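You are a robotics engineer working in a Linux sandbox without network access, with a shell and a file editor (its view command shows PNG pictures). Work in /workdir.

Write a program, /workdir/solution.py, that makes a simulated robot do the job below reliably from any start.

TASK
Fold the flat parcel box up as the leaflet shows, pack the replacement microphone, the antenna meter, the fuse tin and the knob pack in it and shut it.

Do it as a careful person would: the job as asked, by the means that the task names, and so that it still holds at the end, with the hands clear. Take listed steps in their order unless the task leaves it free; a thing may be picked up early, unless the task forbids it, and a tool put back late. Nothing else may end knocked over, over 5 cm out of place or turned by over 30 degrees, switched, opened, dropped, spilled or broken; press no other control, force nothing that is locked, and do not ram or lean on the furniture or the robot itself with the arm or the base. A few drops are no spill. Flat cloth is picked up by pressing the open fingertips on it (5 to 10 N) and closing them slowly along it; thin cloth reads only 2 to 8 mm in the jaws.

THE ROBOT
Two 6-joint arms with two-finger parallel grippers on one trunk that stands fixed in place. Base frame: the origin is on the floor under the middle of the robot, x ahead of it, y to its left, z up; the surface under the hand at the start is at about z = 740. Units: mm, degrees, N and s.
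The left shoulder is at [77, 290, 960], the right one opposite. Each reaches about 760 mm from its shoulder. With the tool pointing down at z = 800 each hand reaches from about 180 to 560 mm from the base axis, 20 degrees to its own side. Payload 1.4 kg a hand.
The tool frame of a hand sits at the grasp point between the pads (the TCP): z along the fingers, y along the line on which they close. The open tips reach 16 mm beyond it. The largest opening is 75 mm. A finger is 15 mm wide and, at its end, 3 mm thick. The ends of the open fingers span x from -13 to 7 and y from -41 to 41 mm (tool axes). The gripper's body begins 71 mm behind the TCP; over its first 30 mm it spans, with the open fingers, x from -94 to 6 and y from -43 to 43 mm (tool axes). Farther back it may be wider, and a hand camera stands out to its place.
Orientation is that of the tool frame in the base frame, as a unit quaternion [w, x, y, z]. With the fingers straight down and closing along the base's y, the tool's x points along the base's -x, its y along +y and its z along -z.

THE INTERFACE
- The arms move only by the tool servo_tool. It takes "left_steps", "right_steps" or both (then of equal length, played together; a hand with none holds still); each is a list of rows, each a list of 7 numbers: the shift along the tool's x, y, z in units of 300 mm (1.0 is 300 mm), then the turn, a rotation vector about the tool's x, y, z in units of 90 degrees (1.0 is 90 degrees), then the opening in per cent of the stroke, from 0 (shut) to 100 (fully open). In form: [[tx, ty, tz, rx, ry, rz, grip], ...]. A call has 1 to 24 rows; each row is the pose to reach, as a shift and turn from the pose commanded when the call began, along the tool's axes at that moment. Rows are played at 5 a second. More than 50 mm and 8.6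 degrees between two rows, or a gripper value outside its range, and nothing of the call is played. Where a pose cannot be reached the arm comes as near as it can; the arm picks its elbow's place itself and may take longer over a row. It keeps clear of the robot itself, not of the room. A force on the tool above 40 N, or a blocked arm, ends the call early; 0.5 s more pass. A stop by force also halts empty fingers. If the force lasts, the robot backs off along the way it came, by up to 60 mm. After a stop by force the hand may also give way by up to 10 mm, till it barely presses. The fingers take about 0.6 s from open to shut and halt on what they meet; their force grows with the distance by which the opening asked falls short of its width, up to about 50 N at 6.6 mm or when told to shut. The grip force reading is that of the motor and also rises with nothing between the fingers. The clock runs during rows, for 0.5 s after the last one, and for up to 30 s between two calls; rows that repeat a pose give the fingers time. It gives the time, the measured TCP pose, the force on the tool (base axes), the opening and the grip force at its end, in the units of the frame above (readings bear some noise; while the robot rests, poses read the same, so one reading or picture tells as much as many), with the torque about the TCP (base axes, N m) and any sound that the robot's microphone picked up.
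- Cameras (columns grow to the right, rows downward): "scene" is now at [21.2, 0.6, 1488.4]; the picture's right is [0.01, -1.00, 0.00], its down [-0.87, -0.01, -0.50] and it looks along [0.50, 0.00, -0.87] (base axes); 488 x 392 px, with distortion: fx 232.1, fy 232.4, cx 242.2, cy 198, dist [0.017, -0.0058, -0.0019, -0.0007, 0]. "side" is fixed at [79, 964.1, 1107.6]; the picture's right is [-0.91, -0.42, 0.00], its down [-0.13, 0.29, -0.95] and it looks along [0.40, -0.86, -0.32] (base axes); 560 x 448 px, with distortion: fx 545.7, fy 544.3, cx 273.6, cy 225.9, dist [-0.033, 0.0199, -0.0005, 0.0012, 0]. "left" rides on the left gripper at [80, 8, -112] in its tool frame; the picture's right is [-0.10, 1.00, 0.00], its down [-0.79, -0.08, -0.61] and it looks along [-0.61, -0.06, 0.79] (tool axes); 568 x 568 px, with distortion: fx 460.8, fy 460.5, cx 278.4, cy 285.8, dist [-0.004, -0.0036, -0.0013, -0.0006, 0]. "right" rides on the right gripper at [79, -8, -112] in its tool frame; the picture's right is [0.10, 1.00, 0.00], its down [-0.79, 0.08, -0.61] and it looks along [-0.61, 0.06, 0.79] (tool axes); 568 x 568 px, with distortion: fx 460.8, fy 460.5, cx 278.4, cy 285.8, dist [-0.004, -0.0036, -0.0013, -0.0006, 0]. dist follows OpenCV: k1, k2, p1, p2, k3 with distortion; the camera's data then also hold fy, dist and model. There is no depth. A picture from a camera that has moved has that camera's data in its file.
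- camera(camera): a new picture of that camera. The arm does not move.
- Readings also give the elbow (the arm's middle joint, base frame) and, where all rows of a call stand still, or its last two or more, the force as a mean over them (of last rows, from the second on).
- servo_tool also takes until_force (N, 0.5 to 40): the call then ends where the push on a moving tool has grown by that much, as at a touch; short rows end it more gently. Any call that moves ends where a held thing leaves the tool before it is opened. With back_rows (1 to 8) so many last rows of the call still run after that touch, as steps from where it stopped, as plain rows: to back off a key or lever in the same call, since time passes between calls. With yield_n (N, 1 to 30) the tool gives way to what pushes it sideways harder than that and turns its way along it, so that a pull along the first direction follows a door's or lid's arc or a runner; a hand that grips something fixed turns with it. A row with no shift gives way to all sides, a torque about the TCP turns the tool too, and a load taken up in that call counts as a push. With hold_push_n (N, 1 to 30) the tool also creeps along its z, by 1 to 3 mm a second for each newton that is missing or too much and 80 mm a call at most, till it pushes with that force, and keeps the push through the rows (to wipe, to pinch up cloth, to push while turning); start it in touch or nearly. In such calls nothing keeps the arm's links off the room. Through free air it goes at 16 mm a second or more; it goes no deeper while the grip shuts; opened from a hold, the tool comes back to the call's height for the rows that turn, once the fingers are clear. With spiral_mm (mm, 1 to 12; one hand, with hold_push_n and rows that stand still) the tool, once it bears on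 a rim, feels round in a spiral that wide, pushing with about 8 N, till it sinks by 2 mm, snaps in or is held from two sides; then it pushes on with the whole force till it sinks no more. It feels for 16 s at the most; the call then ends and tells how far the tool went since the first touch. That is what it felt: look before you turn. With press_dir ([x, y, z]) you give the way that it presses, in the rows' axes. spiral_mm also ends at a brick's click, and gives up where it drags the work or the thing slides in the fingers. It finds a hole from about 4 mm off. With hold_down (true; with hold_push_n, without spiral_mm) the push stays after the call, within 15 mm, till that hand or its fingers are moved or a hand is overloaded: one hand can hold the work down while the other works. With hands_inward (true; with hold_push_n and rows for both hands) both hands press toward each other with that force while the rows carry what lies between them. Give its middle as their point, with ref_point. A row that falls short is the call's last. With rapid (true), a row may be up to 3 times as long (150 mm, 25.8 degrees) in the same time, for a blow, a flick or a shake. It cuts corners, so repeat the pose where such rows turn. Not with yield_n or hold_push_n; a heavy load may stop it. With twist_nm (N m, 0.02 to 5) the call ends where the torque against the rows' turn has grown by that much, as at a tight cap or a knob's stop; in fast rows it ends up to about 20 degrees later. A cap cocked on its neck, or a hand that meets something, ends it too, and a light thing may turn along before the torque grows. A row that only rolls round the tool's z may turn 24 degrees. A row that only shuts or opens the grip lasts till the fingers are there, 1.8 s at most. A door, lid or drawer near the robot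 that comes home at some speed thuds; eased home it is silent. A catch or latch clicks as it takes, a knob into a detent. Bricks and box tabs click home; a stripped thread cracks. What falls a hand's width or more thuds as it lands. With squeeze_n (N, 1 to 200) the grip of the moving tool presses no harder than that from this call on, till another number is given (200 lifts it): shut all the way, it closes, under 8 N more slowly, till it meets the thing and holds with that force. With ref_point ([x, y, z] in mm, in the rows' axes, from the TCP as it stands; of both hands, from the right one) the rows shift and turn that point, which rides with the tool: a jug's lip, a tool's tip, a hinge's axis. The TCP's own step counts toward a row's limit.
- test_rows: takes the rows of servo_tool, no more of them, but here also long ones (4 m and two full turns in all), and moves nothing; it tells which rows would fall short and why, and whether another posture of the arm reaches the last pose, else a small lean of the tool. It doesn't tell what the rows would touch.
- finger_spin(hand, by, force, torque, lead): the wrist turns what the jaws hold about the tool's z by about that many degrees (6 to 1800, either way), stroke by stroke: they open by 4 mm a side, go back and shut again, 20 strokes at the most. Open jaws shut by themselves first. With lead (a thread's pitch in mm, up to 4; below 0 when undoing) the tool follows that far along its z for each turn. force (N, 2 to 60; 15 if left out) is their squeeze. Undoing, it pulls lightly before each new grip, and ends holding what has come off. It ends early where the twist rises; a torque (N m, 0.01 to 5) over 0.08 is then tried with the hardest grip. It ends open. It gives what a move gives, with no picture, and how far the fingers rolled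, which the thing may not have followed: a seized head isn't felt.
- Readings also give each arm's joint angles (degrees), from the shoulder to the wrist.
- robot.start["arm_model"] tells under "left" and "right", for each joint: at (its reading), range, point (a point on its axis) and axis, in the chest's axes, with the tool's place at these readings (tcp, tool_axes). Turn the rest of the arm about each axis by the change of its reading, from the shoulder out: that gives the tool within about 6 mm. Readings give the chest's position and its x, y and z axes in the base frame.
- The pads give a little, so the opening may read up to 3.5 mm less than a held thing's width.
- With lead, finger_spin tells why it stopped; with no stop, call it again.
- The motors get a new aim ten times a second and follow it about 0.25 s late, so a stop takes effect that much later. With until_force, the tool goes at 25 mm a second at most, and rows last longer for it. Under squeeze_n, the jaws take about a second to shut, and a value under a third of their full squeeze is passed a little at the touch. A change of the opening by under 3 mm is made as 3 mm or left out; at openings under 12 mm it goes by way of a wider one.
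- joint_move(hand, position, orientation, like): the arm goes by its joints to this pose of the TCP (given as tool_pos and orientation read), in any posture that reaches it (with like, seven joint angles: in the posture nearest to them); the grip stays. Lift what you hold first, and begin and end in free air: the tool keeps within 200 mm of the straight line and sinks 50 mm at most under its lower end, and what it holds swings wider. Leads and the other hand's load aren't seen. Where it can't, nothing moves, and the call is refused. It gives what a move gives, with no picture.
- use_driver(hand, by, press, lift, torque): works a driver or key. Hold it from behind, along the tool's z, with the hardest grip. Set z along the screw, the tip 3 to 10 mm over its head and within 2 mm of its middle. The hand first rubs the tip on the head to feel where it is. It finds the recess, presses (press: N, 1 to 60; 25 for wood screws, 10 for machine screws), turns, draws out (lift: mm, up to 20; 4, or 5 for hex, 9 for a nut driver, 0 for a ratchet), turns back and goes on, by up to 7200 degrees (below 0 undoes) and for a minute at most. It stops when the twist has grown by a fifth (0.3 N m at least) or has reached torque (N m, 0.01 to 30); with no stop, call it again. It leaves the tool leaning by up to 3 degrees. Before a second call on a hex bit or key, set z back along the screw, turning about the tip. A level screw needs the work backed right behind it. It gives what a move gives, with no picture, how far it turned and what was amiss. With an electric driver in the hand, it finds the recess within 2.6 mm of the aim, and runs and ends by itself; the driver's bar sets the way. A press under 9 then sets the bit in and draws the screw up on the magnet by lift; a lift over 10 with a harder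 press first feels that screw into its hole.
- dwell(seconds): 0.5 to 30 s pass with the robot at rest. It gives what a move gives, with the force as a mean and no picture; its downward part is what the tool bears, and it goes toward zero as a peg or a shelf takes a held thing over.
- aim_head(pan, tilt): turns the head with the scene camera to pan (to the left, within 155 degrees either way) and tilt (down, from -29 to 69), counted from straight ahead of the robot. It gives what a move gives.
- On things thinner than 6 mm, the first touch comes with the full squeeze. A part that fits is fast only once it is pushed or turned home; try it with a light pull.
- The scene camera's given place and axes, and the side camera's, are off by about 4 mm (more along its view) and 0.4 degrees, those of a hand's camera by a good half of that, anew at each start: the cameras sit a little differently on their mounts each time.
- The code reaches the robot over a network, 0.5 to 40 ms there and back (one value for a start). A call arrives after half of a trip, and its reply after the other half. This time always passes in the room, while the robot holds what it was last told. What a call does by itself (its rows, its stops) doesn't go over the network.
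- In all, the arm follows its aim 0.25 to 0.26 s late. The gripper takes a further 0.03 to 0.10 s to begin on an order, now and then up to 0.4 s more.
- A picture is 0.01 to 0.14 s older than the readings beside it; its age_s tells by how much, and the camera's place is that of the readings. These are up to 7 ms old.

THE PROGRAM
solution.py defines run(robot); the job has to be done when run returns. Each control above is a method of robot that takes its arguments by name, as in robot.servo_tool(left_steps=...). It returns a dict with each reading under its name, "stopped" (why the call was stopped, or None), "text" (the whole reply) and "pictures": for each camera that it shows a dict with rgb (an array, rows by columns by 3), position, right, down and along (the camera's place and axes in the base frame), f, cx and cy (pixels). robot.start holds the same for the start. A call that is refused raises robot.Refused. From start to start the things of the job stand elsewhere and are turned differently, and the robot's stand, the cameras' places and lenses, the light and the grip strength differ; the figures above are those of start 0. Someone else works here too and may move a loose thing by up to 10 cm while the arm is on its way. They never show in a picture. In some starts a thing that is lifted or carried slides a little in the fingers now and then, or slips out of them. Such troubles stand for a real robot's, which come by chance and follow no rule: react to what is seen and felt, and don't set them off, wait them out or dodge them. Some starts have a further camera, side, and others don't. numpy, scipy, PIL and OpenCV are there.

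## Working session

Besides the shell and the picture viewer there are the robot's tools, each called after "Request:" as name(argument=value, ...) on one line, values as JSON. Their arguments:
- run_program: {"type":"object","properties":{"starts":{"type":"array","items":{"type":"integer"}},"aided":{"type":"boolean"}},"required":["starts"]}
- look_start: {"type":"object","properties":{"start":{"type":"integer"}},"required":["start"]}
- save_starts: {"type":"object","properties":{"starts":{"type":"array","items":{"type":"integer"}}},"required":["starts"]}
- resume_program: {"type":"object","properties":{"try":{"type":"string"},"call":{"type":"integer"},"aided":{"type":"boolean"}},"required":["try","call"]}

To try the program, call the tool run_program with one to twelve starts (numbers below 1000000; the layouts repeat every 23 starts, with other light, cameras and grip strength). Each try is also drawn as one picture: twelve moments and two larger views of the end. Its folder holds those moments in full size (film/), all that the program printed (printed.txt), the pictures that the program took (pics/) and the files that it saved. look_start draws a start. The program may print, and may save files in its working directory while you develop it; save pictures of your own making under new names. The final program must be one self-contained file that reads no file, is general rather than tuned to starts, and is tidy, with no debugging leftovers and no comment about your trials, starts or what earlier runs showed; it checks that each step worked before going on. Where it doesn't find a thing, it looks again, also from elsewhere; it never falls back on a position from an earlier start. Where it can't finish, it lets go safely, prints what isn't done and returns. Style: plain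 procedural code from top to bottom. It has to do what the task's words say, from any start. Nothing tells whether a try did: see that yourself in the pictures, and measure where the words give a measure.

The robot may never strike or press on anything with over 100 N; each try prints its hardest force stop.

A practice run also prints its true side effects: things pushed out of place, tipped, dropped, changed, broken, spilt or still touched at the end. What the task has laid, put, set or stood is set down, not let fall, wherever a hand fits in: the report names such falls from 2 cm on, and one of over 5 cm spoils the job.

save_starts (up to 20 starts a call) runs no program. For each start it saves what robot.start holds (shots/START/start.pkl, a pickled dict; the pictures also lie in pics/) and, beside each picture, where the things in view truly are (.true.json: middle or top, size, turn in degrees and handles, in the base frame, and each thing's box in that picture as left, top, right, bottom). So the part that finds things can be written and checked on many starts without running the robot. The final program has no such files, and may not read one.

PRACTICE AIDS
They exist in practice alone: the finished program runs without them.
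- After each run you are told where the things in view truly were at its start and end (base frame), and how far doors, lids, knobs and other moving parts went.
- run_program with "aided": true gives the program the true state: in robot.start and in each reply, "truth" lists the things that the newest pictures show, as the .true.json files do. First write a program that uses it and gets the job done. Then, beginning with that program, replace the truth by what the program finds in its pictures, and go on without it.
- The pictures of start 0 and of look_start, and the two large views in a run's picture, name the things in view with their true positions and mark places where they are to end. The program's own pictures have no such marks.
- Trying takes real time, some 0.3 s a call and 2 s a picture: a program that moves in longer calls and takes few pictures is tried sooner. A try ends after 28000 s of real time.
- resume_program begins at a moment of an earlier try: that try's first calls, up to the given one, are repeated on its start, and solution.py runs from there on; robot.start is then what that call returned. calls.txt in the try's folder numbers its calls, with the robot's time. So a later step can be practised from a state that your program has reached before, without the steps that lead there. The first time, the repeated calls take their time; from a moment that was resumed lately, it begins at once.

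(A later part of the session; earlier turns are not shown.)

Request:
run_program(starts=[8,9,10,11,12,13,14,15,17,19,20,22], aided=true)

```text
start 8: the program ran to its end; ended at 1052 s after 647 calls; force stops 0; side effects: pz box front is still touched; pz box inner is still touched; picture: runs/061_start8/film.png
truly, at the start (base frame, mm): flat parcel box middle [482.0, 272.0, 741.0], turned 7.0 degrees; replacement microphone middle [595.0, -14.0, 752.0], turned 81.0 degrees; flat parcel box inside top [482.0, 274.0, 743.0], turned 7.0 degrees; antenna meter middle [357.0, -163.0, 751.0], turned 149.0 degrees; fuse tin middle [638.0, -144.0, 749.0], turned 132.0 degrees; knob pack middle [505.0, -118.0, 750.0], turned -72.0 degrees; flat parcel box left side middle [356.0, 257.0, 741.0], turned to 0.0 degrees (shut 90.0, open 0.0); flat parcel box left front ear middle [368.0, 153.0, 741.0], turned to -0.0 degrees (shut 90.0, open 0.0); flat parcel box left back ear middle [344.0, 362.0, 741.0], turned to 0.0 degrees (shut 90.0, open 0.0); flat parcel box front wall middle [495.0, 163.0, 741.0], turned to -0.0 degrees (shut 90.0, open 0.0); flat parcel box wall top middle [498.0, 129.0, 741.0], turned to -0.0 degrees (shut 90.0, open 0.0); flat parcel box back wall middle [470.0, 381.0, 741.0], turned to -0.0 degrees (shut 90.0, open 0.0); flat parcel box inner wall middle [502.0, 96.0, 741.0], turned to -0.0 degrees (shut 90.0, open 0.0); flat parcel box left lid wing middle [343.0, 475.0, 741.0], turned to 0.0 degrees (shut 90.0, open 0.0); flat parcel box right side middle [608.0, 286.0, 741.0], turned to -0.0 degrees (shut 90.0, open 0.0); flat parcel box right front ear middle [620.0, 182.0, 741.0], turned to -0.0 degrees (shut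 90.0, open 0.0)
truly, at the end (base frame, mm): flat parcel box middle [392.0, 67.0, 741.0], turned 26.0 degrees; replacement microphone middle [595.0, -14.0, 752.0], turned 81.0 degrees; flat parcel box inside top [392.0, 69.0, 743.0], turned 26.0 degrees; antenna meter middle [357.0, -163.0, 751.0], turned 149.0 degrees; fuse tin middle [638.0, -144.0, 749.0], turned 132.0 degrees; knob pack middle [505.0, -118.0, 750.0], turned -72.0 degrees; flat parcel box wall top middle [425.0, -1.0, 803.0], turned to 83.6 degrees (shut 90.0, open 0.0); flat parcel box inner wall middle [424.0, 2.0, 773.0], turned to 96.8 degrees (shut 90.0, open 0.0); flat parcel box front wall middle [427.0, -4.0, 772.0], turned to 89.8 degrees (shut 90.0, open 0.0); flat parcel box left front ear middle [365.0, -30.0, 773.0], turned to 89.6 degrees (shut 90.0, open 0.0); flat parcel box left side middle [305.0, 25.0, 772.0], turned to 88.9 degrees (shut 90.0, open 0.0); flat parcel box right side middle [480.0, 110.0, 772.0], turned to 88.9 degrees (shut 90.0, open 0.0); flat parcel box left back ear middle [298.0, 107.0, 773.0], turned to 87.6 degrees (shut 90.0, open 0.0); flat parcel box right back ear middle [420.0, 166.0, 773.0], turned to 87.7 degrees (shut 90.0, open 0.0); flat parcel box back wall middle [347.0, 161.0, 759.0], turned to 33.9 degrees (shut 90.0, open 0.0); flat parcel box lid flap middle [299.0, 260.0, 928.0], turned to -4.3 degrees (shut 90.0, open 0.0)
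truly, parts that move: flat parcel box left side turns from 90 (shut) to 0 (open) degrees: 0 at the start, 0 to 143.6 on the way, 88.9 at the end; flat parcel box left front ear turns from 90 (shut) to 0 (open) degrees: -0 at the start, -15.9 to 151.4 on the way, 89.6 at the end; flat parcel box left back ear turns from 90 (shut) to 0 (open) degrees: 0 at the start, -16.2 to 151.9 on the way, 87.6 at the end; flat parcel box front wall turns from 90 (shut) to 0 (open) degrees: -0 at the start, -1.6 to 90.6 on the way, 89.8 at the end; flat parcel box wall top turns from 90 (shut) to 0 (open) degrees: -0 at the start, -0.2 to 100.4 on the way, 83.6 at the end; flat parcel box back wall turns from 90 (shut) to 0 (open) degrees: -0 at the start, -1.8 to 44.5 on the way, 33.9 at the end; flat parcel box inner wall turns from 90 (shut) to 0 (open) degrees: -0 at the start, -0 to 108.9 on the way, 96.8 at the end; flat parcel box left lid wing turns from 90 (shut) to 0 (open) degrees: 0 at the start, -0.1 to 153.6 on the way, 88.8 at the end
FAILED in fold_lid: GiveUp('the box was lost from sight') t 1048.7 calls 646

start 9: the program ran to its end; ended at 1063 s after 654 calls; force stops 0; side effects: pz box front is still touched; pz box inner is still touched; picture: runs/061_start9/film.png
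truly, at the start (base frame, mm): flat parcel box middle [395.0, 96.0, 741.0], turned 1.0 degrees; replacement microphone middle [210.0, -207.0, 752.0], turned -85.0 degrees; flat parcel box inside top [395.0, 98.0, 743.0], turned 1.0 degrees; antenna meter middle [361.0, -182.0, 751.0], turned -97.0 degrees; fuse tin middle [390.0, -312.0, 749.0], turned -36.0 degrees; knob pack middle [468.0, -173.0, 750.0], turned 159.0 degrees; flat parcel box left front ear middle [270.0, -12.0, 741.0], turned to -0.0 degrees (shut 90.0, open 0.0); flat parcel box left side middle [268.0, 93.0, 741.0], turned to 0.0 degrees (shut 90.0, open 0.0); flat parcel box front wall middle [398.0, -14.0, 741.0], turned to -0.0 degrees (shut 90.0, open 0.0); flat parcel box wall top middle [398.0, -48.0, 741.0], turned to -0.0 degrees (shut 90.0, open 0.0); flat parcel box left back ear middle [265.0, 198.0, 741.0], turned to 0.0 degrees (shut 90.0, open 0.0); flat parcel box inner wall middle [399.0, -81.0, 741.0], turned to -0.0 degrees (shut 90.0, open 0.0); flat parcel box back wall middle [392.0, 206.0, 741.0], turned to -0.0 degrees (shut 90.0, open 0.0); flat parcel box right front ear middle [524.0, -6.0, 741.0], turned to -0.0 degrees (shut 90.0, open 0.0); flat parcel box right side middle [522.0, 99.0, 741.0], turned to -0.0 degrees (shut 90.0, open 0.0); flat parcel box left lid wing middle [275.0, 311.0, 741.0], turned to 0.0 degrees (shut 90.0, open 0.0)
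truly, at the end (base frame, mm): flat parcel box middle [405.0, 72.0, 741.0], turned 27.0 degrees; replacement microphone middle [210.0, -207.0, 752.0], turned -85.0 degrees; flat parcel box inside top [404.0, 73.0, 743.0], turned 27.0 degrees; antenna meter middle [361.0, -182.0, 751.0], turned -97.0 degrees; fuse tin middle [390.0, -312.0, 749.0], turned -36.0 degrees; knob pack middle [468.0, -173.0, 750.0], turned 159.0 degrees; flat parcel box wall top middle [439.0, 4.0, 803.0], turned to 84.5 degrees (shut 90.0, open 0.0); flat parcel box inner wall middle [438.0, 7.0, 773.0], turned to 95.9 degrees (shut 90.0, open 0.0); flat parcel box front wall middle [441.0, 1.0, 772.0], turned to 89.7 degrees (shut 90.0, open 0.0); flat parcel box left side middle [318.0, 27.0, 772.0], turned to 89.0 degrees (shut 90.0, open 0.0); flat parcel box right side middle [491.0, 116.0, 772.0], turned to 89.0 degrees (shut 90.0, open 0.0); flat parcel box left back ear middle [309.0, 109.0, 773.0], turned to 87.2 degrees (shut 90.0, open 0.0); flat parcel box right back ear middle [429.0, 171.0, 773.0], turned to 87.3 degrees (shut 90.0, open 0.0); flat parcel box back wall middle [358.0, 162.0, 762.0], turned to 43.0 degrees (shut 90.0, open 0.0); flat parcel box left lid wing middle [263.0, 144.0, 864.0], turned to 88.5 degrees (shut 90.0, open 0.0); flat parcel box lid middle [336.0, 204.0, 853.0], turned to 27.0 degrees (shut 90.0, open 0.0)
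truly, parts that move: flat parcel box left front ear turns from 90 (shut) to 0 (open) degrees: -0 at the start, -17.1 to 151.9 on the way, 89.6 at the end; flat parcel box left side turns from 90 (shut) to 0 (open) degrees: 0 at the start, 0 to 144 on the way, 89 at the end; flat parcel box front wall turns from 90 (shut) to 0 (open) degrees: -0 at the start, -1.8 to 90.6 on the way, 89.7 at the end; flat parcel box wall top turns from 90 (shut) to 0 (open) degrees: -0 at the start, -0.7 to 98.2 on the way, 84.5 at the end; flat parcel box left back ear turns from 90 (shut) to 0 (open) degrees: 0 at the start, -17.3 to 150.9 on the way, 87.2 at the end; flat parcel box inner wall turns from 90 (shut) to 0 (open) degrees: -0 at the start, -0.5 to 108.1 on the way, 95.9 at the end; flat parcel box back wall turns from 90 (shut) to 0 (open) degrees: -0 at the start, -1 to 44.3 on the way, 43 at the end; flat parcel box right front ear turns from 90 (shut) to 0 (open) degrees: -0 at the start, -19.4 to 151.2 on the way, 89.6 at the end
FAILED in fold_lid: GiveUp('the box was lost from sight') t 1059.8 calls 649

start 10: the program ran to its end; ended at 800 s after 529 calls; force stops 1, the hardest at 40 N; side effects: pz box is still touched; picture: runs/061_start10/film.png
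truly, at the start (base frame, mm): flat parcel box middle [393.0, 198.0, 741.0], turned 11.0 degrees; replacement microphone middle [582.0, -169.0, 752.0], turned 170.0 degrees; flat parcel box inside top [393.0, 200.0, 743.0], turned 11.0 degrees; antenna meter middle [353.0, -225.0, 751.0], turned 90.0 degrees; fuse tin middle [458.0, -130.0, 749.0], turned 138.0 degrees; knob pack middle [464.0, -236.0, 750.0], turned 13.0 degrees; flat parcel box left front ear middle [289.0, 71.0, 741.0], turned to -0.0 degrees (shut 90.0, open 0.0); flat parcel box left side middle [269.0, 174.0, 741.0], turned to -0.0 degrees (shut 90.0, open 0.0); flat parcel box front wall middle [414.0, 91.0, 741.0], turned to -0.0 degrees (shut 90.0, open 0.0); flat parcel box wall top middle [421.0, 57.0, 741.0], turned to -0.0 degrees (shut 90.0, open 0.0); flat parcel box inner wall middle [427.0, 25.0, 741.0], turned to -0.0 degrees (shut 90.0, open 0.0); flat parcel box left back ear middle [249.0, 278.0, 741.0], turned to 0.0 degrees (shut 90.0, open 0.0); flat parcel box back wall middle [373.0, 306.0, 741.0], turned to -0.0 degrees (shut 90.0, open 0.0); flat parcel box right front ear middle [538.0, 119.0, 741.0], turned to -0.0 degrees (shut 90.0, open 0.0); flat parcel box right side middle [518.0, 222.0, 741.0], turned to -0.0 degrees (shut 90.0, open 0.0); flat parcel box left lid wing middle [239.0, 391.0, 741.0], turned to 0.0 degrees (shut 90.0, open 0.0)
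truly, at the end (base frame, mm): flat parcel box middle [397.0, 182.0, 741.0], turned 0.0 degrees; replacement microphone middle [582.0, -169.0, 752.0], turned 170.0 degrees; flat parcel box inside top [397.0, 183.0, 743.0], turned 0.0 degrees; antenna meter middle [353.0, -225.0, 751.0], turned 90.0 degrees; fuse tin middle [458.0, -130.0, 749.0], turned 138.0 degrees; knob pack middle [464.0, -236.0, 750.0], turned 13.0 degrees; flat parcel box back wall middle [397.0, 291.0, 741.0], turned to 0.2 degrees (shut 90.0, open 0.0); flat parcel box right back ear middle [467.0, 259.0, 774.0], turned to 87.4 degrees (shut 90.0, open 0.0); flat parcel box left back ear middle [328.0, 259.0, 774.0], turned to 87.3 degrees (shut 90.0, open 0.0); flat parcel box left front ear middle [328.0, 105.0, 774.0], turned to 87.6 degrees (shut 90.0, open 0.0); flat parcel box inner wall middle [397.0, 28.0, 786.0], turned to 0.5 degrees (shut 90.0, open 0.0); flat parcel box right side middle [496.0, 182.0, 772.0], turned to 85.8 degrees (shut 90.0, open 0.0); flat parcel box left side middle [299.0, 182.0, 772.0], turned to 85.9 degrees (shut 90.0, open 0.0); flat parcel box wall top middle [397.0, 41.0, 756.0], turned to 55.6 degrees (shut 90.0, open 0.0); flat parcel box front wall middle [397.0, 72.0, 747.0], turned to 10.2 degrees (shut 90.0, open 0.0); flat parcel box lid middle [398.0, 396.0, 742.0], turned to -0.2 degrees (shut 90.0, open 0.0)
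truly, parts that move: flat parcel box left front ear turns from 90 (shut) to 0 (open) degrees: -0 at the start, -18 to 151.7 on the way, 87.6 at the end; flat parcel box left side turns from 90 (shut) to 0 (open) degrees: -0 at the start, -0 to 144.4 on the way, 85.9 at the end; flat parcel box front wall turns from 90 (shut) to 0 (open) degrees: -0 at the start, -0.8 to 60.7 on the way, 10.2 at the end; flat parcel box wall top turns from 90 (shut) to 0 (open) degrees: -0 at the start, -0.2 to 106.8 on the way, 55.6 at the end; flat parcel box inner wall turns from 90 (shut) to 0 (open) degrees: -0 at the start, -0 to 10.9 on the way, 0.5 at the end; flat parcel box left back ear turns from 90 (shut) to 0 (open) degrees: 0 at the start, -18.2 to 151.3 on the way, 87.3 at the end; flat parcel box back wall turns from 90 (shut) to 0 (open) degrees: -0 at the start, -1.5 to 0.4 on the way, 0.2 at the end; flat parcel box right front ear turns from 90 (shut) to 0 (open) degrees: -0 at the start, -17.9 to 151.3 on the way, 87.2 at the end
FAILED in fold_front: GiveUp('the card could not be taken') t 799.9 calls 529

start 11: the program ran to its end; ended at 1129 s after 742 calls; force stops 0; side effects: pz box front is still touched; pz box inner is still touched; picture: runs/061_start11/film.png
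truly, at the start (base frame, mm): flat parcel box middle [356.0, 226.0, 741.0], turned 2.0 degrees; replacement microphone middle [261.0, -29.0, 752.0], turned 133.0 degrees; flat parcel box inside top [356.0, 228.0, 743.0], turned 2.0 degrees; antenna meter middle [286.0, -146.0, 751.0], turned -143.0 degrees; fuse tin middle [421.0, -62.0, 749.0], turned 86.0 degrees; knob pack middle [507.0, -37.0, 750.0], turned -170.0 degrees; flat parcel box front wall middle [360.0, 116.0, 741.0], turned to -0.0 degrees (shut 90.0, open 0.0); flat parcel box left side middle [229.0, 222.0, 741.0], turned to 0.0 degrees (shut 90.0, open 0.0); flat parcel box back wall middle [353.0, 336.0, 741.0], turned to -0.0 degrees (shut 90.0, open 0.0); flat parcel box inner wall middle [362.0, 49.0, 741.0], turned to -0.0 degrees (shut 90.0, open 0.0); flat parcel box wall top middle [361.0, 82.0, 741.0], turned to -0.0 degrees (shut 90.0, open 0.0); flat parcel box left front ear middle [233.0, 117.0, 741.0], turned to -0.0 degrees (shut 90.0, open 0.0); flat parcel box right side middle [483.0, 230.0, 741.0], turned to -0.0 degrees (shut 90.0, open 0.0); flat parcel box left back ear middle [226.0, 327.0, 741.0], turned to 0.0 degrees (shut 90.0, open 0.0); flat parcel box right front ear middle [486.0, 125.0, 741.0], turned to -0.0 degrees (shut 90.0, open 0.0); flat parcel box right back ear middle [480.0, 335.0, 741.0], turned to 0.0 degrees (shut 90.0, open 0.0)
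truly, at the end (base frame, mm): flat parcel box middle [405.0, 76.0, 742.0], turned 9.0 degrees; replacement microphone middle [542.0, -198.0, 752.0], turned 119.0 degrees; flat parcel box inside top [404.0, 78.0, 744.0], turned 9.0 degrees; antenna meter middle [286.0, -146.0, 751.0], turned -143.0 degrees; fuse tin middle [469.0, -87.0, 749.0], turned 90.0 degrees; knob pack middle [445.0, -160.0, 750.0], turned 90.0 degrees; flat parcel box wall top middle [416.0, 0.0, 803.0], turned to 83.1 degrees (shut 90.0, open 0.0); flat parcel box inner wall middle [416.0, 4.0, 773.0], turned to 97.3 degrees (shut 90.0, open 0.0); flat parcel box front wall middle [417.0, -3.0, 772.0], turned to 89.6 degrees (shut 90.0, open 0.0); flat parcel box left side middle [309.0, 61.0, 773.0], turned to 88.9 degrees (shut 90.0, open 0.0); flat parcel box right side middle [501.0, 91.0, 773.0], turned to 88.9 degrees (shut 90.0, open 0.0); flat parcel box lid flap middle [366.0, 321.0, 904.0], turned to 19.7 degrees (shut 90.0, open 0.0); flat parcel box right back ear middle [460.0, 162.0, 774.0], turned to 87.7 degrees (shut 90.0, open 0.0); flat parcel box back wall middle [389.0, 178.0, 762.0], turned to 37.8 degrees (shut 90.0, open 0.0); flat parcel box lid middle [377.0, 255.0, 831.0], turned to 4.0 degrees (shut 90.0, open 0.0); flat parcel box left lid wing middle [262.0, 240.0, 834.0], turned to 0.4 degrees (shut 90.0, open 0.0)
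truly, parts that move: flat parcel box front wall turns from 90 (shut) to 0 (open) degrees: -0 at the start, -0.7 to 90.6 on the way, 89.6 at the end; flat parcel box left side turns from 90 (shut) to 0 (open) degrees: 0 at the start, 0 to 144.8 on the way, 88.9 at the end; flat parcel box back wall turns from 90 (shut) to 0 (open) degrees: -0 at the start, -1.6 to 37.8 on the way, 37.8 at the end; flat parcel box inner wall turns from 90 (shut) to 0 (open) degrees: -0 at the start, -1 to 109.6 on the way, 97.3 at the end; flat parcel box wall top turns from 90 (shut) to 0 (open) degrees: -0 at the start, -1.1 to 98.4 on the way, 83.1 at the end; flat parcel box left front ear turns from 90 (shut) to 0 (open) degrees: -0 at the start, -19.1 to 151.1 on the way, 89.6 at the end; flat parcel box right side turns from 90 (shut) to 0 (open) degrees: -0 at the start, -0 to 143.9 on the way, 88.9 at the end; flat parcel box left back ear turns from 90 (shut) to 0 (open) degrees: 0 at the start, -19.3 to 150.5 on the way, 87 at the end
FAILED in fold_lid: GiveUp('the lid does not stay up') t 1124.9 calls 742

start 12: the program ran to its end; ended at 1472 s after 961 calls; force stops 0; side effects: none; picture: runs/061_start12/film.png
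truly, at the start (base frame, mm): flat parcel box middle [361.0, 144.0, 741.0], turned 7.0 degrees; replacement microphone middle [268.0, -166.0, 752.0], turned -169.0 degrees; flat parcel box inside top [361.0, 146.0, 743.0], turned 7.0 degrees; antenna meter middle [364.0, -201.0, 751.0], turned 177.0 degrees; fuse tin middle [603.0, -184.0, 749.0], turned 133.0 degrees; knob pack middle [491.0, -189.0, 750.0], turned 86.0 degrees; flat parcel box front wall middle [376.0, 35.0, 741.0], turned to -0.0 degrees (shut 90.0, open 0.0); flat parcel box left side middle [235.0, 128.0, 741.0], turned to 0.0 degrees (shut 90.0, open 0.0); flat parcel box left front ear middle [249.0, 24.0, 741.0], turned to -0.0 degrees (shut 90.0, open 0.0); flat parcel box wall top middle [380.0, 2.0, 741.0], turned to -0.0 degrees (shut 90.0, open 0.0); flat parcel box inner wall middle [384.0, -31.0, 741.0], turned to -0.0 degrees (shut 90.0, open 0.0); flat parcel box back wall middle [347.0, 253.0, 741.0], turned to -0.0 degrees (shut 90.0, open 0.0); flat parcel box left back ear middle [222.0, 232.0, 741.0], turned to 0.0 degrees (shut 90.0, open 0.0); flat parcel box right side middle [488.0, 161.0, 741.0], turned to -0.0 degrees (shut 90.0, open 0.0); flat parcel box right front ear middle [501.0, 57.0, 741.0], turned to -0.0 degrees (shut 90.0, open 0.0); flat parcel box right back ear middle [474.0, 265.0, 741.0], turned to 0.0 degrees (shut 90.0, open 0.0)
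truly, at the end (base frame, mm): flat parcel box back wall middle [388.0, 150.0, 772.0], turned to 88.9 degrees (shut 90.0, open 0.0); flat parcel box left lid wing middle [301.0, 67.0, 779.0], turned to 88.6 degrees (shut 90.0, open 0.0); flat parcel box lid middle [393.0, 76.0, 802.0], turned to 91.5 degrees (shut 90.0, open 0.0); flat parcel box left side middle [297.0, 64.0, 772.0], turned to 89.3 degrees (shut 90.0, open 0.0)
truly, parts that move: flat parcel box front wall turns from 90 (shut) to 0 (open) degrees: -0 at the start, -1.9 to 90.7 on the way, 89.6 at the end; flat parcel box left side turns from 90 (shut) to 0 (open) degrees: 0 at the start, 0 to 142.6 on the way, 89.3 at the end; flat parcel box left front ear turns from 90 (shut) to 0 (open) degrees: -0 at the start, -13.4 to 152 on the way, 89.6 at the end; flat parcel box wall top turns from 90 (shut) to 0 (open) degrees: -0 at the start, -0.7 to 98.1 on the way, 83.5 at the end; flat parcel box inner wall turns from 90 (shut) to 0 (open) degrees: -0 at the start, -0.3 to 109.3 on the way, 95.7 at the end; flat parcel box back wall turns from 90 (shut) to 0 (open) degrees: -0 at the start, -1.6 to 90.4 on the way, 88.9 at the end; flat parcel box left back ear turns from 90 (shut) to 0 (open) degrees: 0 at the start, -13.5 to 151.2 on the way, 89.5 at the end; flat parcel box right side turns from 90 (shut) to 0 (open) degrees: -0 at the start, -0 to 143 on the way, 89.3 at the end
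DONE t 1471.9 calls 961

start 13: the program ran to its end; ended at 1108 s after 733 calls; force stops 0; side effects: pz box front is still touched; pz box inner is still touched; picture: runs/061_start13/film.png
truly, at the start (base frame, mm): flat parcel box middle [429.0, 348.0, 741.0], turned 17.0 degrees; replacement microphone middle [309.0, 97.0, 752.0], turned 22.0 degrees; flat parcel box inside top [429.0, 350.0, 743.0], turned 17.0 degrees; antenna meter middle [335.0, -125.0, 751.0], turned -153.0 degrees; fuse tin middle [335.0, -30.0, 749.0], turned 6.0 degrees; knob pack middle [446.0, -101.0, 750.0], turned 20.0 degrees; flat parcel box left side middle [307.0, 312.0, 741.0], turned to 0.0 degrees (shut 90.0, open 0.0); flat parcel box left front ear middle [337.0, 211.0, 741.0], turned to -0.0 degrees (shut 90.0, open 0.0); flat parcel box left back ear middle [277.0, 413.0, 741.0], turned to 0.0 degrees (shut 90.0, open 0.0); flat parcel box front wall middle [460.0, 243.0, 741.0], turned to -0.0 degrees (shut 90.0, open 0.0); flat parcel box back wall middle [398.0, 454.0, 741.0], turned to -0.0 degrees (shut 90.0, open 0.0); flat parcel box wall top middle [470.0, 211.0, 741.0], turned to -0.0 degrees (shut 90.0, open 0.0); flat parcel box inner wall middle [479.0, 179.0, 741.0], turned to -0.0 degrees (shut 90.0, open 0.0); flat parcel box left lid wing middle [256.0, 524.0, 741.0], turned to 0.0 degrees (shut 90.0, open 0.0); flat parcel box right side middle [551.0, 385.0, 741.0], turned to -0.0 degrees (shut 90.0, open 0.0); flat parcel box lid middle [368.0, 554.0, 741.0], turned to 0.0 degrees (shut 90.0, open 0.0)
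truly, at the end (base frame, mm): flat parcel box middle [396.0, 72.0, 741.0], turned 27.0 degrees; replacement microphone middle [561.0, -51.0, 752.0], turned -90.0 degrees; flat parcel box inside top [396.0, 73.0, 743.0], turned 27.0 degrees; antenna meter middle [335.0, -125.0, 751.0], turned -153.0 degrees; fuse tin middle [536.0, -124.0, 749.0], turned -90.0 degrees; knob pack middle [446.0, -101.0, 750.0], turned 20.0 degrees; flat parcel box wall top middle [430.0, 5.0, 803.0], turned to 82.8 degrees (shut 90.0, open 0.0); flat parcel box inner wall middle [429.0, 7.0, 773.0], turned to 97.6 degrees (shut 90.0, open 0.0); flat parcel box front wall middle [432.0, 1.0, 772.0], turned to 90.4 degrees (shut 90.0, open 0.0); flat parcel box left front ear middle [370.0, -26.0, 773.0], turned to 90.0 degrees (shut 90.0, open 0.0); flat parcel box left side middle [310.0, 28.0, 772.0], turned to 89.0 degrees (shut 90.0, open 0.0); flat parcel box right side middle [483.0, 116.0, 772.0], turned to 89.0 degrees (shut 90.0, open 0.0); flat parcel box left back ear middle [301.0, 110.0, 773.0], turned to 87.3 degrees (shut 90.0, open 0.0); flat parcel box right back ear middle [422.0, 171.0, 773.0], turned to 87.4 degrees (shut 90.0, open 0.0); flat parcel box back wall middle [351.0, 162.0, 763.0], turned to 43.6 degrees (shut 90.0, open 0.0); flat parcel box left lid wing middle [257.0, 142.0, 865.0], turned to 88.7 degrees (shut 90.0, open 0.0)
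truly, parts that move: flat parcel box left side turns from 90 (shut) to 0 (open) degrees: 0 at the start, 0 to 144.2 on the way, 89 at the end; flat parcel box left front ear turns from 90 (shut) to 0 (open) degrees: -0 at the start, -17.5 to 151.3 on the way, 90 at the end; flat parcel box left back ear turns from 90 (shut) to 0 (open) degrees: 0 at the start, -17.7 to 151.4 on the way, 87.3 at the end; flat parcel box front wall turns from 90 (shut) to 0 (open) degrees: -0 at the start, -1.4 to 90.6 on the way, 90.4 at the end; flat parcel box back wall turns from 90 (shut) to 0 (open) degrees: -0 at the start, -1.6 to 44.2 on the way, 43.6 at the end; flat parcel box wall top turns from 90 (shut) to 0 (open) degrees: -0 at the start, -0.2 to 104.9 on the way, 82.8 at the end; flat parcel box inner wall turns from 90 (shut) to 0 (open) degrees: -0 at the start, -0.1 to 108.9 on the way, 97.6 at the end; flat parcel box left lid wing turns from 90 (shut) to 0 (open) degrees: 0 at the start, -0.6 to 153.3 on the way, 88.7 at the end
FAILED in fold_lid: GiveUp('the box was lost from sight') t 1104.5 calls 732

start 14: the program ran to its end; ended at 1771 s after 1220 calls; force stops 0; side effects: none; picture: runs/061_start14/film.png
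truly, at the start (base frame, mm): flat parcel box middle [488.0, 291.0, 741.0], turned 19.0 degrees; replacement microphone middle [410.0, -54.0, 752.0], turned 62.0 degrees; flat parcel box inside top [488.0, 293.0, 743.0], turned 19.0 degrees; antenna meter middle [684.0, -102.0, 751.0], turned 68.0 degrees; fuse tin middle [649.0, 29.0, 749.0], turned -142.0 degrees; knob pack middle [546.0, 7.0, 750.0], turned -72.0 degrees; flat parcel box left side middle [368.0, 250.0, 741.0], turned to 0.0 degrees (shut 90.0, open 0.0); flat parcel box left front ear middle [402.0, 150.0, 741.0], turned to -0.0 degrees (shut 90.0, open 0.0); flat parcel box left back ear middle [334.0, 349.0, 741.0], turned to 0.0 degrees (shut 90.0, open 0.0); flat parcel box front wall middle [524.0, 187.0, 741.0], turned to -0.0 degrees (shut 90.0, open 0.0); flat parcel box back wall middle [453.0, 395.0, 741.0], turned to -0.0 degrees (shut 90.0, open 0.0); flat parcel box wall top middle [535.0, 155.0, 741.0], turned to -0.0 degrees (shut 90.0, open 0.0); flat parcel box left lid wing middle [308.0, 460.0, 741.0], turned to 0.0 degrees (shut 90.0, open 0.0); flat parcel box inner wall middle [546.0, 124.0, 741.0], turned to -0.0 degrees (shut 90.0, open 0.0); flat parcel box lid middle [419.0, 494.0, 741.0], turned to 0.0 degrees (shut 90.0, open 0.0); flat parcel box right side middle [609.0, 332.0, 741.0], turned to -0.0 degrees (shut 90.0, open 0.0)
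truly, at the end (base frame, mm): flat parcel box middle [379.0, -24.0, 741.0], turned -4.0 degrees; replacement microphone middle [336.0, -44.0, 755.0], turned 86.0 degrees; flat parcel box inside top [379.0, -22.0, 743.0], turned -4.0 degrees; antenna meter middle [417.0, 1.0, 754.0], turned 87.0 degrees; fuse tin middle [334.0, 15.0, 762.0], turned -92.0 degrees; knob pack middle [425.0, -58.0, 753.0], turned -95.0 degrees; flat parcel box lid flap middle [392.0, 170.0, 918.0], turned to 74.7 degrees (shut 90.0, open 0.0); flat parcel box left lid wing middle [297.0, 135.0, 852.0], turned to 89.3 degrees (shut 90.0, open 0.0); flat parcel box lid middle [390.0, 147.0, 836.0], turned to 24.3 degrees (shut 90.0, open 0.0); flat parcel box wall top middle [374.0, -100.0, 803.0], turned to 84.5 degrees (shut 90.0, open 0.0); flat parcel box left front ear middle [307.0, -95.0, 773.0], turned to 89.6 degrees (shut 90.0, open 0.0); flat parcel box front wall middle [374.0, -103.0, 772.0], turned to 89.6 degrees (shut 90.0, open 0.0); flat parcel box inner wall middle [375.0, -96.0, 773.0], turned to 94.8 degrees (shut 90.0, open 0.0); flat parcel box right lid wing middle [486.0, 124.0, 852.0], turned to 76.5 degrees (shut 90.0, open 0.0)
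truly, parts that move: flat parcel box left side turns from 90 (shut) to 0 (open) degrees: 0 at the start, 0 to 145.6 on the way, 89 at the end; flat parcel box left front ear turns from 90 (shut) to 0 (open) degrees: -0 at the start, -21.1 to 151.6 on the way, 89.6 at the end; flat parcel box left back ear turns from 90 (shut) to 0 (open) degrees: 0 at the start, -21.3 to 151.3 on the way, 87.7 at the end; flat parcel box front wall turns from 90 (shut) to 0 (open) degrees: -0 at the start, -1.6 to 90.6 on the way, 89.6 at the end; flat parcel box back wall turns from 90 (shut) to 0 (open) degrees: -0 at the start, -1.7 to 90.8 on the way, 62.4 at the end; flat parcel box wall top turns from 90 (shut) to 0 (open) degrees: -0 at the start, -0.2 to 101.7 on the way, 84.5 at the end; flat parcel box left lid wing turns from 90 (shut) to 0 (open) degrees: 0 at the start, -0.8 to 153.2 on the way, 89.3 at the end; flat parcel box inner wall turns from 90 (shut) to 0 (open) degrees: -0 at the start, -0.2 to 111.6 on the way, 94.8 at the end
DONE t 1771.1 calls 1220

start 15: the program ran to its end; ended at 1117 s after 711 calls; force stops 0; side effects: pz box front is still touched; pz box inner is still touched; picture: runs/061_start15/film.png
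truly, at the start (base frame, mm): flat parcel box middle [435.0, 202.0, 741.0], turned 20.0 degrees; replacement microphone middle [411.0, -46.0, 752.0], turned -102.0 degrees; flat parcel box inside top [434.0, 203.0, 743.0], turned 20.0 degrees; antenna meter middle [361.0, -134.0, 751.0], turned 118.0 degrees; fuse tin middle [625.0, 15.0, 749.0], turned -126.0 degrees; knob pack middle [484.0, -162.0, 750.0], turned -65.0 degrees; flat parcel box left side middle [316.0, 158.0, 741.0], turned to 0.0 degrees (shut 90.0, open 0.0); flat parcel box left back ear middle [279.0, 256.0, 741.0], turned to 0.0 degrees (shut 90.0, open 0.0); flat parcel box back wall middle [397.0, 305.0, 741.0], turned to -0.0 degrees (shut 90.0, open 0.0); flat parcel box left front ear middle [352.0, 59.0, 741.0], turned to -0.0 degrees (shut 90.0, open 0.0); flat parcel box front wall middle [473.0, 99.0, 741.0], turned to -0.0 degrees (shut 90.0, open 0.0); flat parcel box left lid wing middle [251.0, 366.0, 741.0], turned to 0.0 degrees (shut 90.0, open 0.0); flat parcel box lid middle [361.0, 403.0, 741.0], turned to -0.0 degrees (shut 90.0, open 0.0); flat parcel box wall top middle [485.0, 67.0, 741.0], turned to -0.0 degrees (shut 90.0, open 0.0); flat parcel box right side middle [554.0, 246.0, 741.0], turned to -0.0 degrees (shut 90.0, open 0.0); flat parcel box right back ear middle [518.0, 344.0, 741.0], turned to 0.0 degrees (shut 90.0, open 0.0)
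truly, at the end (base frame, mm): flat parcel box middle [402.0, 69.0, 741.0], turned 27.0 degrees; replacement microphone middle [382.0, -224.0, 752.0], turned -60.0 degrees; flat parcel box inside top [401.0, 70.0, 743.0], turned 27.0 degrees; antenna meter middle [361.0, -134.0, 751.0], turned 118.0 degrees; fuse tin middle [569.0, -59.0, 749.0], turned -99.0 degrees; knob pack middle [484.0, -162.0, 750.0], turned -65.0 degrees; flat parcel box wall top middle [437.0, 1.0, 803.0], turned to 84.6 degrees (shut 90.0, open 0.0); flat parcel box inner wall middle [435.0, 4.0, 773.0], turned to 95.8 degrees (shut 90.0, open 0.0); flat parcel box front wall middle [438.0, -2.0, 772.0], turned to 89.7 degrees (shut 90.0, open 0.0); flat parcel box left front ear middle [376.0, -29.0, 773.0], turned to 89.6 degrees (shut 90.0, open 0.0); flat parcel box left side middle [316.0, 25.0, 772.0], turned to 89.0 degrees (shut 90.0, open 0.0); flat parcel box right side middle [489.0, 113.0, 772.0], turned to 89.0 degrees (shut 90.0, open 0.0); flat parcel box left back ear middle [307.0, 107.0, 773.0], turned to 87.3 degrees (shut 90.0, open 0.0); flat parcel box right back ear middle [427.0, 168.0, 773.0], turned to 87.6 degrees (shut 90.0, open 0.0); flat parcel box back wall middle [355.0, 161.0, 761.0], turned to 38.5 degrees (shut 90.0, open 0.0); flat parcel box lid flap middle [311.0, 247.0, 937.0], turned to 3.2 degrees (shut 90.0, open 0.0)
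truly, parts that move: flat parcel box left side turns from 90 (shut) to 0 (open) degrees: 0 at the start, 0 to 143.4 on the way, 89 at the end; flat parcel box left back ear turns from 90 (shut) to 0 (open) degrees: 0 at the start, -15.4 to 151.1 on the way, 87.3 at the end; flat parcel box back wall turns from 90 (shut) to 0 (open) degrees: -0 at the start, -1.9 to 44.1 on the way, 38.5 at the end; flat parcel box left front ear turns from 90 (shut) to 0 (open) degrees: -0 at the start, -15.1 to 152 on the way, 89.6 at the end; flat parcel box front wall turns from 90 (shut) to 0 (open) degrees: -0 at the start, -6.1 to 90.7 on the way, 89.7 at the end; flat parcel box left lid wing turns from 90 (shut) to 0 (open) degrees: 0 at the start, 0 to 154.5 on the way, 89.6 at the end; flat parcel box lid turns from 90 (shut) to 0 (open) degrees: -0 at the start, -0.2 to 62.8 on the way, 26.4 at the end; flat parcel box wall top turns from 90 (shut) to 0 (open) degrees: -0 at the start, -0.7 to 102.9 on the way, 84.6 at the end
FAILED in fold_lid: GiveUp('the box was lost from sight') t 1113.5 calls 711

start 17: the program ran to its end; ended at 843 s after 566 calls; force stops 0; side effects: pz box is still touched; picture: runs/061_start17/film.png
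truly, at the start (base frame, mm): flat parcel box middle [407.0, 230.0, 741.0], turned -30.0 degrees; replacement microphone middle [465.0, -120.0, 752.0], turned -152.0 degrees; flat parcel box inside top [408.0, 232.0, 743.0], turned -30.0 degrees; antenna meter middle [296.0, -94.0, 751.0], turned -171.0 degrees; fuse tin middle [469.0, -14.0, 749.0], turned 136.0 degrees; knob pack middle [585.0, -35.0, 750.0], turned 68.0 degrees; flat parcel box left side middle [298.0, 294.0, 741.0], turned to -0.0 degrees (shut 90.0, open 0.0); flat parcel box front wall middle [352.0, 135.0, 741.0], turned to -0.0 degrees (shut 90.0, open 0.0); flat parcel box back wall middle [463.0, 325.0, 741.0], turned to -0.0 degrees (shut 90.0, open 0.0); flat parcel box left front ear middle [245.0, 204.0, 741.0], turned to -0.0 degrees (shut 90.0, open 0.0); flat parcel box left back ear middle [351.0, 385.0, 741.0], turned to 0.0 degrees (shut 90.0, open 0.0); flat parcel box wall top middle [335.0, 106.0, 741.0], turned to -0.0 degrees (shut 90.0, open 0.0); flat parcel box right side middle [517.0, 166.0, 741.0], turned to -0.0 degrees (shut 90.0, open 0.0); flat parcel box inner wall middle [318.0, 77.0, 741.0], turned to -0.0 degrees (shut 90.0, open 0.0); flat parcel box right front ear middle [464.0, 75.0, 741.0], turned to -0.0 degrees (shut 90.0, open 0.0); flat parcel box right back ear middle [570.0, 257.0, 741.0], turned to 0.0 degrees (shut 90.0, open 0.0)
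truly, at the end (base frame, mm): flat parcel box middle [402.0, 174.0, 741.0], turned 1.0 degrees; replacement microphone middle [465.0, -120.0, 752.0], turned -152.0 degrees; flat parcel box inside top [402.0, 176.0, 743.0], turned 1.0 degrees; antenna meter middle [340.0, -100.0, 751.0], turned 90.0 degrees; fuse tin middle [384.0, -184.0, 749.0], turned 90.0 degrees; knob pack middle [585.0, -35.0, 750.0], turned 68.0 degrees; flat parcel box back wall middle [401.0, 284.0, 741.0], turned to 0.1 degrees (shut 90.0, open 0.0); flat parcel box left back ear middle [332.0, 251.0, 774.0], turned to 87.1 degrees (shut 90.0, open 0.0); flat parcel box right back ear middle [471.0, 252.0, 774.0], turned to 87.6 degrees (shut 90.0, open 0.0); flat parcel box left front ear middle [334.0, 97.0, 774.0], turned to 87.9 degrees (shut 90.0, open 0.0); flat parcel box inner wall middle [404.0, 22.0, 790.0], turned to -0.1 degrees (shut 90.0, open 0.0); flat parcel box left side middle [303.0, 173.0, 772.0], turned to 84.9 degrees (shut 90.0, open 0.0); flat parcel box right side middle [501.0, 176.0, 772.0], turned to 85.8 degrees (shut 90.0, open 0.0); flat parcel box wall top middle [404.0, 35.0, 759.0], turned to 54.1 degrees (shut 90.0, open 0.0); flat parcel box front wall middle [404.0, 66.0, 749.0], turned to 13.6 degrees (shut 90.0, open 0.0); flat parcel box lid middle [400.0, 389.0, 742.0], turned to -0.1 degrees (shut 90.0, open 0.0)
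truly, parts that move: flat parcel box left side turns from 90 (shut) to 0 (open) degrees: -0 at the start, -0 to 142.7 on the way, 84.9 at the end; flat parcel box front wall turns from 90 (shut) to 0 (open) degrees: -0 at the start, -2.2 to 61.7 on the way, 13.6 at the end; flat parcel box back wall turns from 90 (shut) to 0 (open) degrees: -0 at the start, -2 to 1 on the way, 0.1 at the end; flat parcel box left front ear turns from 90 (shut) to 0 (open) degrees: -0 at the start, -13.6 to 152 on the way, 87.9 at the end; flat parcel box left back ear turns from 90 (shut) to 0 (open) degrees: 0 at the start, -13.8 to 150.9 on the way, 87.1 at the end; flat parcel box wall top turns from 90 (shut) to 0 (open) degrees: -0 at the start, -0.4 to 105.8 on the way, 54.1 at the end; flat parcel box right side turns from 90 (shut) to 0 (open) degrees: -0 at the start, -0 to 144.6 on the way, 85.8 at the end; flat parcel box inner wall turns from 90 (shut) to 0 (open) degrees: -0 at the start, -0.8 to 12.6 on the way, -0.1 at the end
FAILED in fold_front: GiveUp('the card could not be taken') t 842.7 calls 566

start 19: the program ran to its end; ended at 1464 s after 938 calls; force stops 0; side effects: none; picture: runs/061_start19/film.png
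truly, at the start (base frame, mm): flat parcel box middle [337.0, 122.0, 741.0], turned -5.0 degrees; replacement microphone middle [326.0, -179.0, 752.0], turned 104.0 degrees; flat parcel box inside top [337.0, 124.0, 743.0], turned -5.0 degrees; antenna meter middle [265.0, -308.0, 751.0], turned -165.0 degrees; fuse tin middle [443.0, -199.0, 749.0], turned 58.0 degrees; knob pack middle [375.0, -291.0, 750.0], turned 132.0 degrees; flat parcel box left front ear middle [202.0, 27.0, 741.0], turned to -0.0 degrees (shut 90.0, open 0.0); flat parcel box front wall middle [328.0, 13.0, 741.0], turned to -0.0 degrees (shut 90.0, open 0.0); flat parcel box wall top middle [325.0, -21.0, 741.0], turned to -0.0 degrees (shut 90.0, open 0.0); flat parcel box left side middle [210.0, 132.0, 741.0], turned to 0.0 degrees (shut 90.0, open 0.0); flat parcel box inner wall middle [322.0, -54.0, 741.0], turned to -0.0 degrees (shut 90.0, open 0.0); flat parcel box left back ear middle [218.0, 237.0, 741.0], turned to 0.0 degrees (shut 90.0, open 0.0); flat parcel box right front ear middle [455.0, 7.0, 741.0], turned to -0.0 degrees (shut 90.0, open 0.0); flat parcel box back wall middle [345.0, 232.0, 741.0], turned to -0.0 degrees (shut 90.0, open 0.0); flat parcel box right side middle [463.0, 112.0, 741.0], turned to -0.0 degrees (shut 90.0, open 0.0); flat parcel box right back ear middle [472.0, 217.0, 741.0], turned to 0.0 degrees (shut 90.0, open 0.0)
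truly, at the end (base frame, mm): flat parcel box back wall middle [380.0, 148.0, 772.0], turned to 90.2 degrees (shut 90.0, open 0.0); flat parcel box left lid wing middle [294.0, 64.0, 778.0], turned to 88.3 degrees (shut 90.0, open 0.0); flat parcel box lid middle [386.0, 74.0, 801.0], turned to 91.0 degrees (shut 90.0, open 0.0); flat parcel box left side middle [290.0, 62.0, 772.0], turned to 89.4 degrees (shut 90.0, open 0.0)
truly, parts that move: flat parcel box left front ear turns from 90 (shut) to 0 (open) degrees: -0 at the start, -13.8 to 151.2 on the way, 89.6 at the end; flat parcel box front wall turns from 90 (shut) to 0 (open) degrees: -0 at the start, -1.6 to 90.7 on the way, 89.6 at the end; flat parcel box wall top turns from 90 (shut) to 0 (open) degrees: -0 at the start, -0.2 to 98.1 on the way, 83.6 at the end; flat parcel box left side turns from 90 (shut) to 0 (open) degrees: 0 at the start, 0 to 142.8 on the way, 89.4 at the end; flat parcel box inner wall turns from 90 (shut) to 0 (open) degrees: -0 at the start, -0.1 to 108.5 on the way, 95.7 at the end; flat parcel box left back ear turns from 90 (shut) to 0 (open) degrees: 0 at the start, -14 to 151.5 on the way, 89.8 at the end; flat parcel box right front ear turns from 90 (shut) to 0 (open) degrees: -0 at the start, -14.5 to 151.4 on the way, 89.6 at the end; flat parcel box back wall turns from 90 (shut) to 0 (open) degrees: -0 at the start, -1.8 to 90.4 on the way, 90.2 at the end
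DONE t 1463.7 calls 938

start 20: the program ran to its end; ended at 1580 s after 1081 calls; force stops 0; side effects: none; picture: runs/061_start20/film.png
truly, at the start (base frame, mm): flat parcel box middle [494.0, 261.0, 741.0], turned -17.0 degrees; replacement microphone middle [440.0, -13.0, 752.0], turned 81.0 degrees; flat parcel box inside top [494.0, 262.0, 743.0], turned -17.0 degrees; antenna meter middle [474.0, -101.0, 751.0], turned -81.0 degrees; fuse tin middle [622.0, 25.0, 749.0], turned 106.0 degrees; knob pack middle [598.0, -119.0, 750.0], turned 22.0 degrees; flat parcel box left front ear middle [342.0, 197.0, 741.0], turned to -0.0 degrees (shut 90.0, open 0.0); flat parcel box left side middle [372.0, 298.0, 741.0], turned to 0.0 degrees (shut 90.0, open 0.0); flat parcel box wall top middle [452.0, 123.0, 741.0], turned to -0.0 degrees (shut 90.0, open 0.0); flat parcel box inner wall middle [442.0, 91.0, 741.0], turned to -0.0 degrees (shut 90.0, open 0.0); flat parcel box front wall middle [462.0, 156.0, 741.0], turned to -0.0 degrees (shut 90.0, open 0.0); flat parcel box left back ear middle [403.0, 398.0, 741.0], turned to 0.0 degrees (shut 90.0, open 0.0); flat parcel box right front ear middle [585.0, 123.0, 741.0], turned to -0.0 degrees (shut 90.0, open 0.0); flat parcel box back wall middle [526.0, 366.0, 741.0], turned to -0.0 degrees (shut 90.0, open 0.0); flat parcel box right side middle [616.0, 223.0, 741.0], turned to -0.0 degrees (shut 90.0, open 0.0); flat parcel box left lid wing middle [447.0, 503.0, 741.0], turned to 0.0 degrees (shut 90.0, open 0.0)
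truly, at the end (base frame, mm): flat parcel box middle [385.0, 67.0, 741.0], turned 5.0 degrees; flat parcel box back wall middle [378.0, 147.0, 772.0], turned to 89.2 degrees (shut 90.0, open 0.0); flat parcel box left lid wing middle [292.0, 62.0, 779.0], turned to 88.8 degrees (shut 90.0, open 0.0); flat parcel box lid middle [384.0, 73.0, 803.0], turned to 90.8 degrees (shut 90.0, open 0.0); flat parcel box left side middle [288.0, 59.0, 772.0], turned to 89.2 degrees (shut 90.0, open 0.0)
truly, parts that move: flat parcel box left front ear turns from 90 (shut) to 0 (open) degrees: -0 at the start, -17.9 to 150.3 on the way, 89.6 at the end; flat parcel box left side turns from 90 (shut) to 0 (open) degrees: 0 at the start, 0 to 144.3 on the way, 89.2 at the end; flat parcel box wall top turns from 90 (shut) to 0 (open) degrees: -0 at the start, -1.4 to 105.9 on the way, 85.1 at the end; flat parcel box inner wall turns from 90 (shut) to 0 (open) degrees: -0 at the start, -1.7 to 112.1 on the way, 94.2 at the end; flat parcel box front wall turns from 90 (shut) to 0 (open) degrees: -0 at the start, -1.3 to 90.7 on the way, 89.6 at the end; flat parcel box left back ear turns from 90 (shut) to 0 (open) degrees: 0 at the start, -18.1 to 151.2 on the way, 89.6 at the end; flat parcel box right front ear turns from 90 (shut) to 0 (open) degrees: -0 at the start, -17.2 to 150.3 on the way, 89.6 at the end; flat parcel box back wall turns from 90 (shut) to 0 (open) degrees: -0 at the start, -1.9 to 90.4 on the way, 89.2 at the end
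DONE t 1580.0 calls 1081

start 22: the program ran to its end; ended at 1554 s after 1071 calls; force stops 0; side effects: none; picture: runs/061_start22/film.png
truly, at the start (base frame, mm): flat parcel box middle [443.0, 285.0, 741.0], turned 8.0 degrees; replacement microphone middle [441.0, -45.0, 752.0], turned 53.0 degrees; flat parcel box inside top [443.0, 287.0, 743.0], turned 8.0 degrees; antenna meter middle [555.0, -88.0, 751.0], turned 93.0 degrees; fuse tin middle [555.0, 22.0, 749.0], turned -171.0 degrees; knob pack middle [627.0, 59.0, 750.0], turned -15.0 degrees; flat parcel box left side middle [317.0, 268.0, 741.0], turned to -0.0 degrees (shut 90.0, open 0.0); flat parcel box left front ear middle [331.0, 164.0, 741.0], turned to -0.0 degrees (shut 90.0, open 0.0); flat parcel box left back ear middle [303.0, 373.0, 741.0], turned to 0.0 degrees (shut 90.0, open 0.0); flat parcel box front wall middle [457.0, 176.0, 741.0], turned to -0.0 degrees (shut 90.0, open 0.0); flat parcel box wall top middle [462.0, 142.0, 741.0], turned to -0.0 degrees (shut 90.0, open 0.0); flat parcel box back wall middle [428.0, 394.0, 741.0], turned to -0.0 degrees (shut 90.0, open 0.0); flat parcel box inner wall middle [466.0, 109.0, 741.0], turned to -0.0 degrees (shut 90.0, open 0.0); flat parcel box left lid wing middle [300.0, 486.0, 741.0], turned to 0.0 degrees (shut 90.0, open 0.0); flat parcel box right side middle [569.0, 302.0, 741.0], turned to -0.0 degrees (shut 90.0, open 0.0); flat parcel box lid middle [415.0, 497.0, 741.0], turned to 0.0 degrees (shut 90.0, open 0.0)
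truly, at the end (base frame, mm): flat parcel box back wall middle [384.0, 144.0, 772.0], turned to 89.3 degrees (shut 90.0, open 0.0); flat parcel box left lid wing middle [299.0, 59.0, 778.0], turned to 89.3 degrees (shut 90.0, open 0.0); flat parcel box lid middle [391.0, 71.0, 802.0], turned to 91.3 degrees (shut 90.0, open 0.0)
truly, parts that move: flat parcel box left side turns from 90 (shut) to 0 (open) degrees: -0 at the start, -0 to 144 on the way, 89.3 at the end; flat parcel box left front ear turns from 90 (shut) to 0 (open) degrees: -0 at the start, -17.3 to 152.3 on the way, 89.6 at the end; flat parcel box left back ear turns from 90 (shut) to 0 (open) degrees: 0 at the start, -17.5 to 150.8 on the way, 89.6 at the end; flat parcel box front wall turns from 90 (shut) to 0 (open) degrees: -0 at the start, -0.9 to 90.7 on the way, 89.6 at the end; flat parcel box wall top turns from 90 (shut) to 0 (open) degrees: -0 at the start, -0.3 to 107.2 on the way, 84.3 at the end; flat parcel box back wall turns from 90 (shut) to 0 (open) degrees: -0 at the start, -1.6 to 90.4 on the way, 89.3 at the end; flat parcel box inner wall turns from 90 (shut) to 0 (open) degrees: -0 at the start, -0.4 to 109.2 on the way, 95 at the end; flat parcel box left lid wing turns from 90 (shut) to 0 (open) degrees: 0 at the start, 0 to 154.4 on the way, 89.3 at the end
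DONE t 1553.6 calls 1071
```

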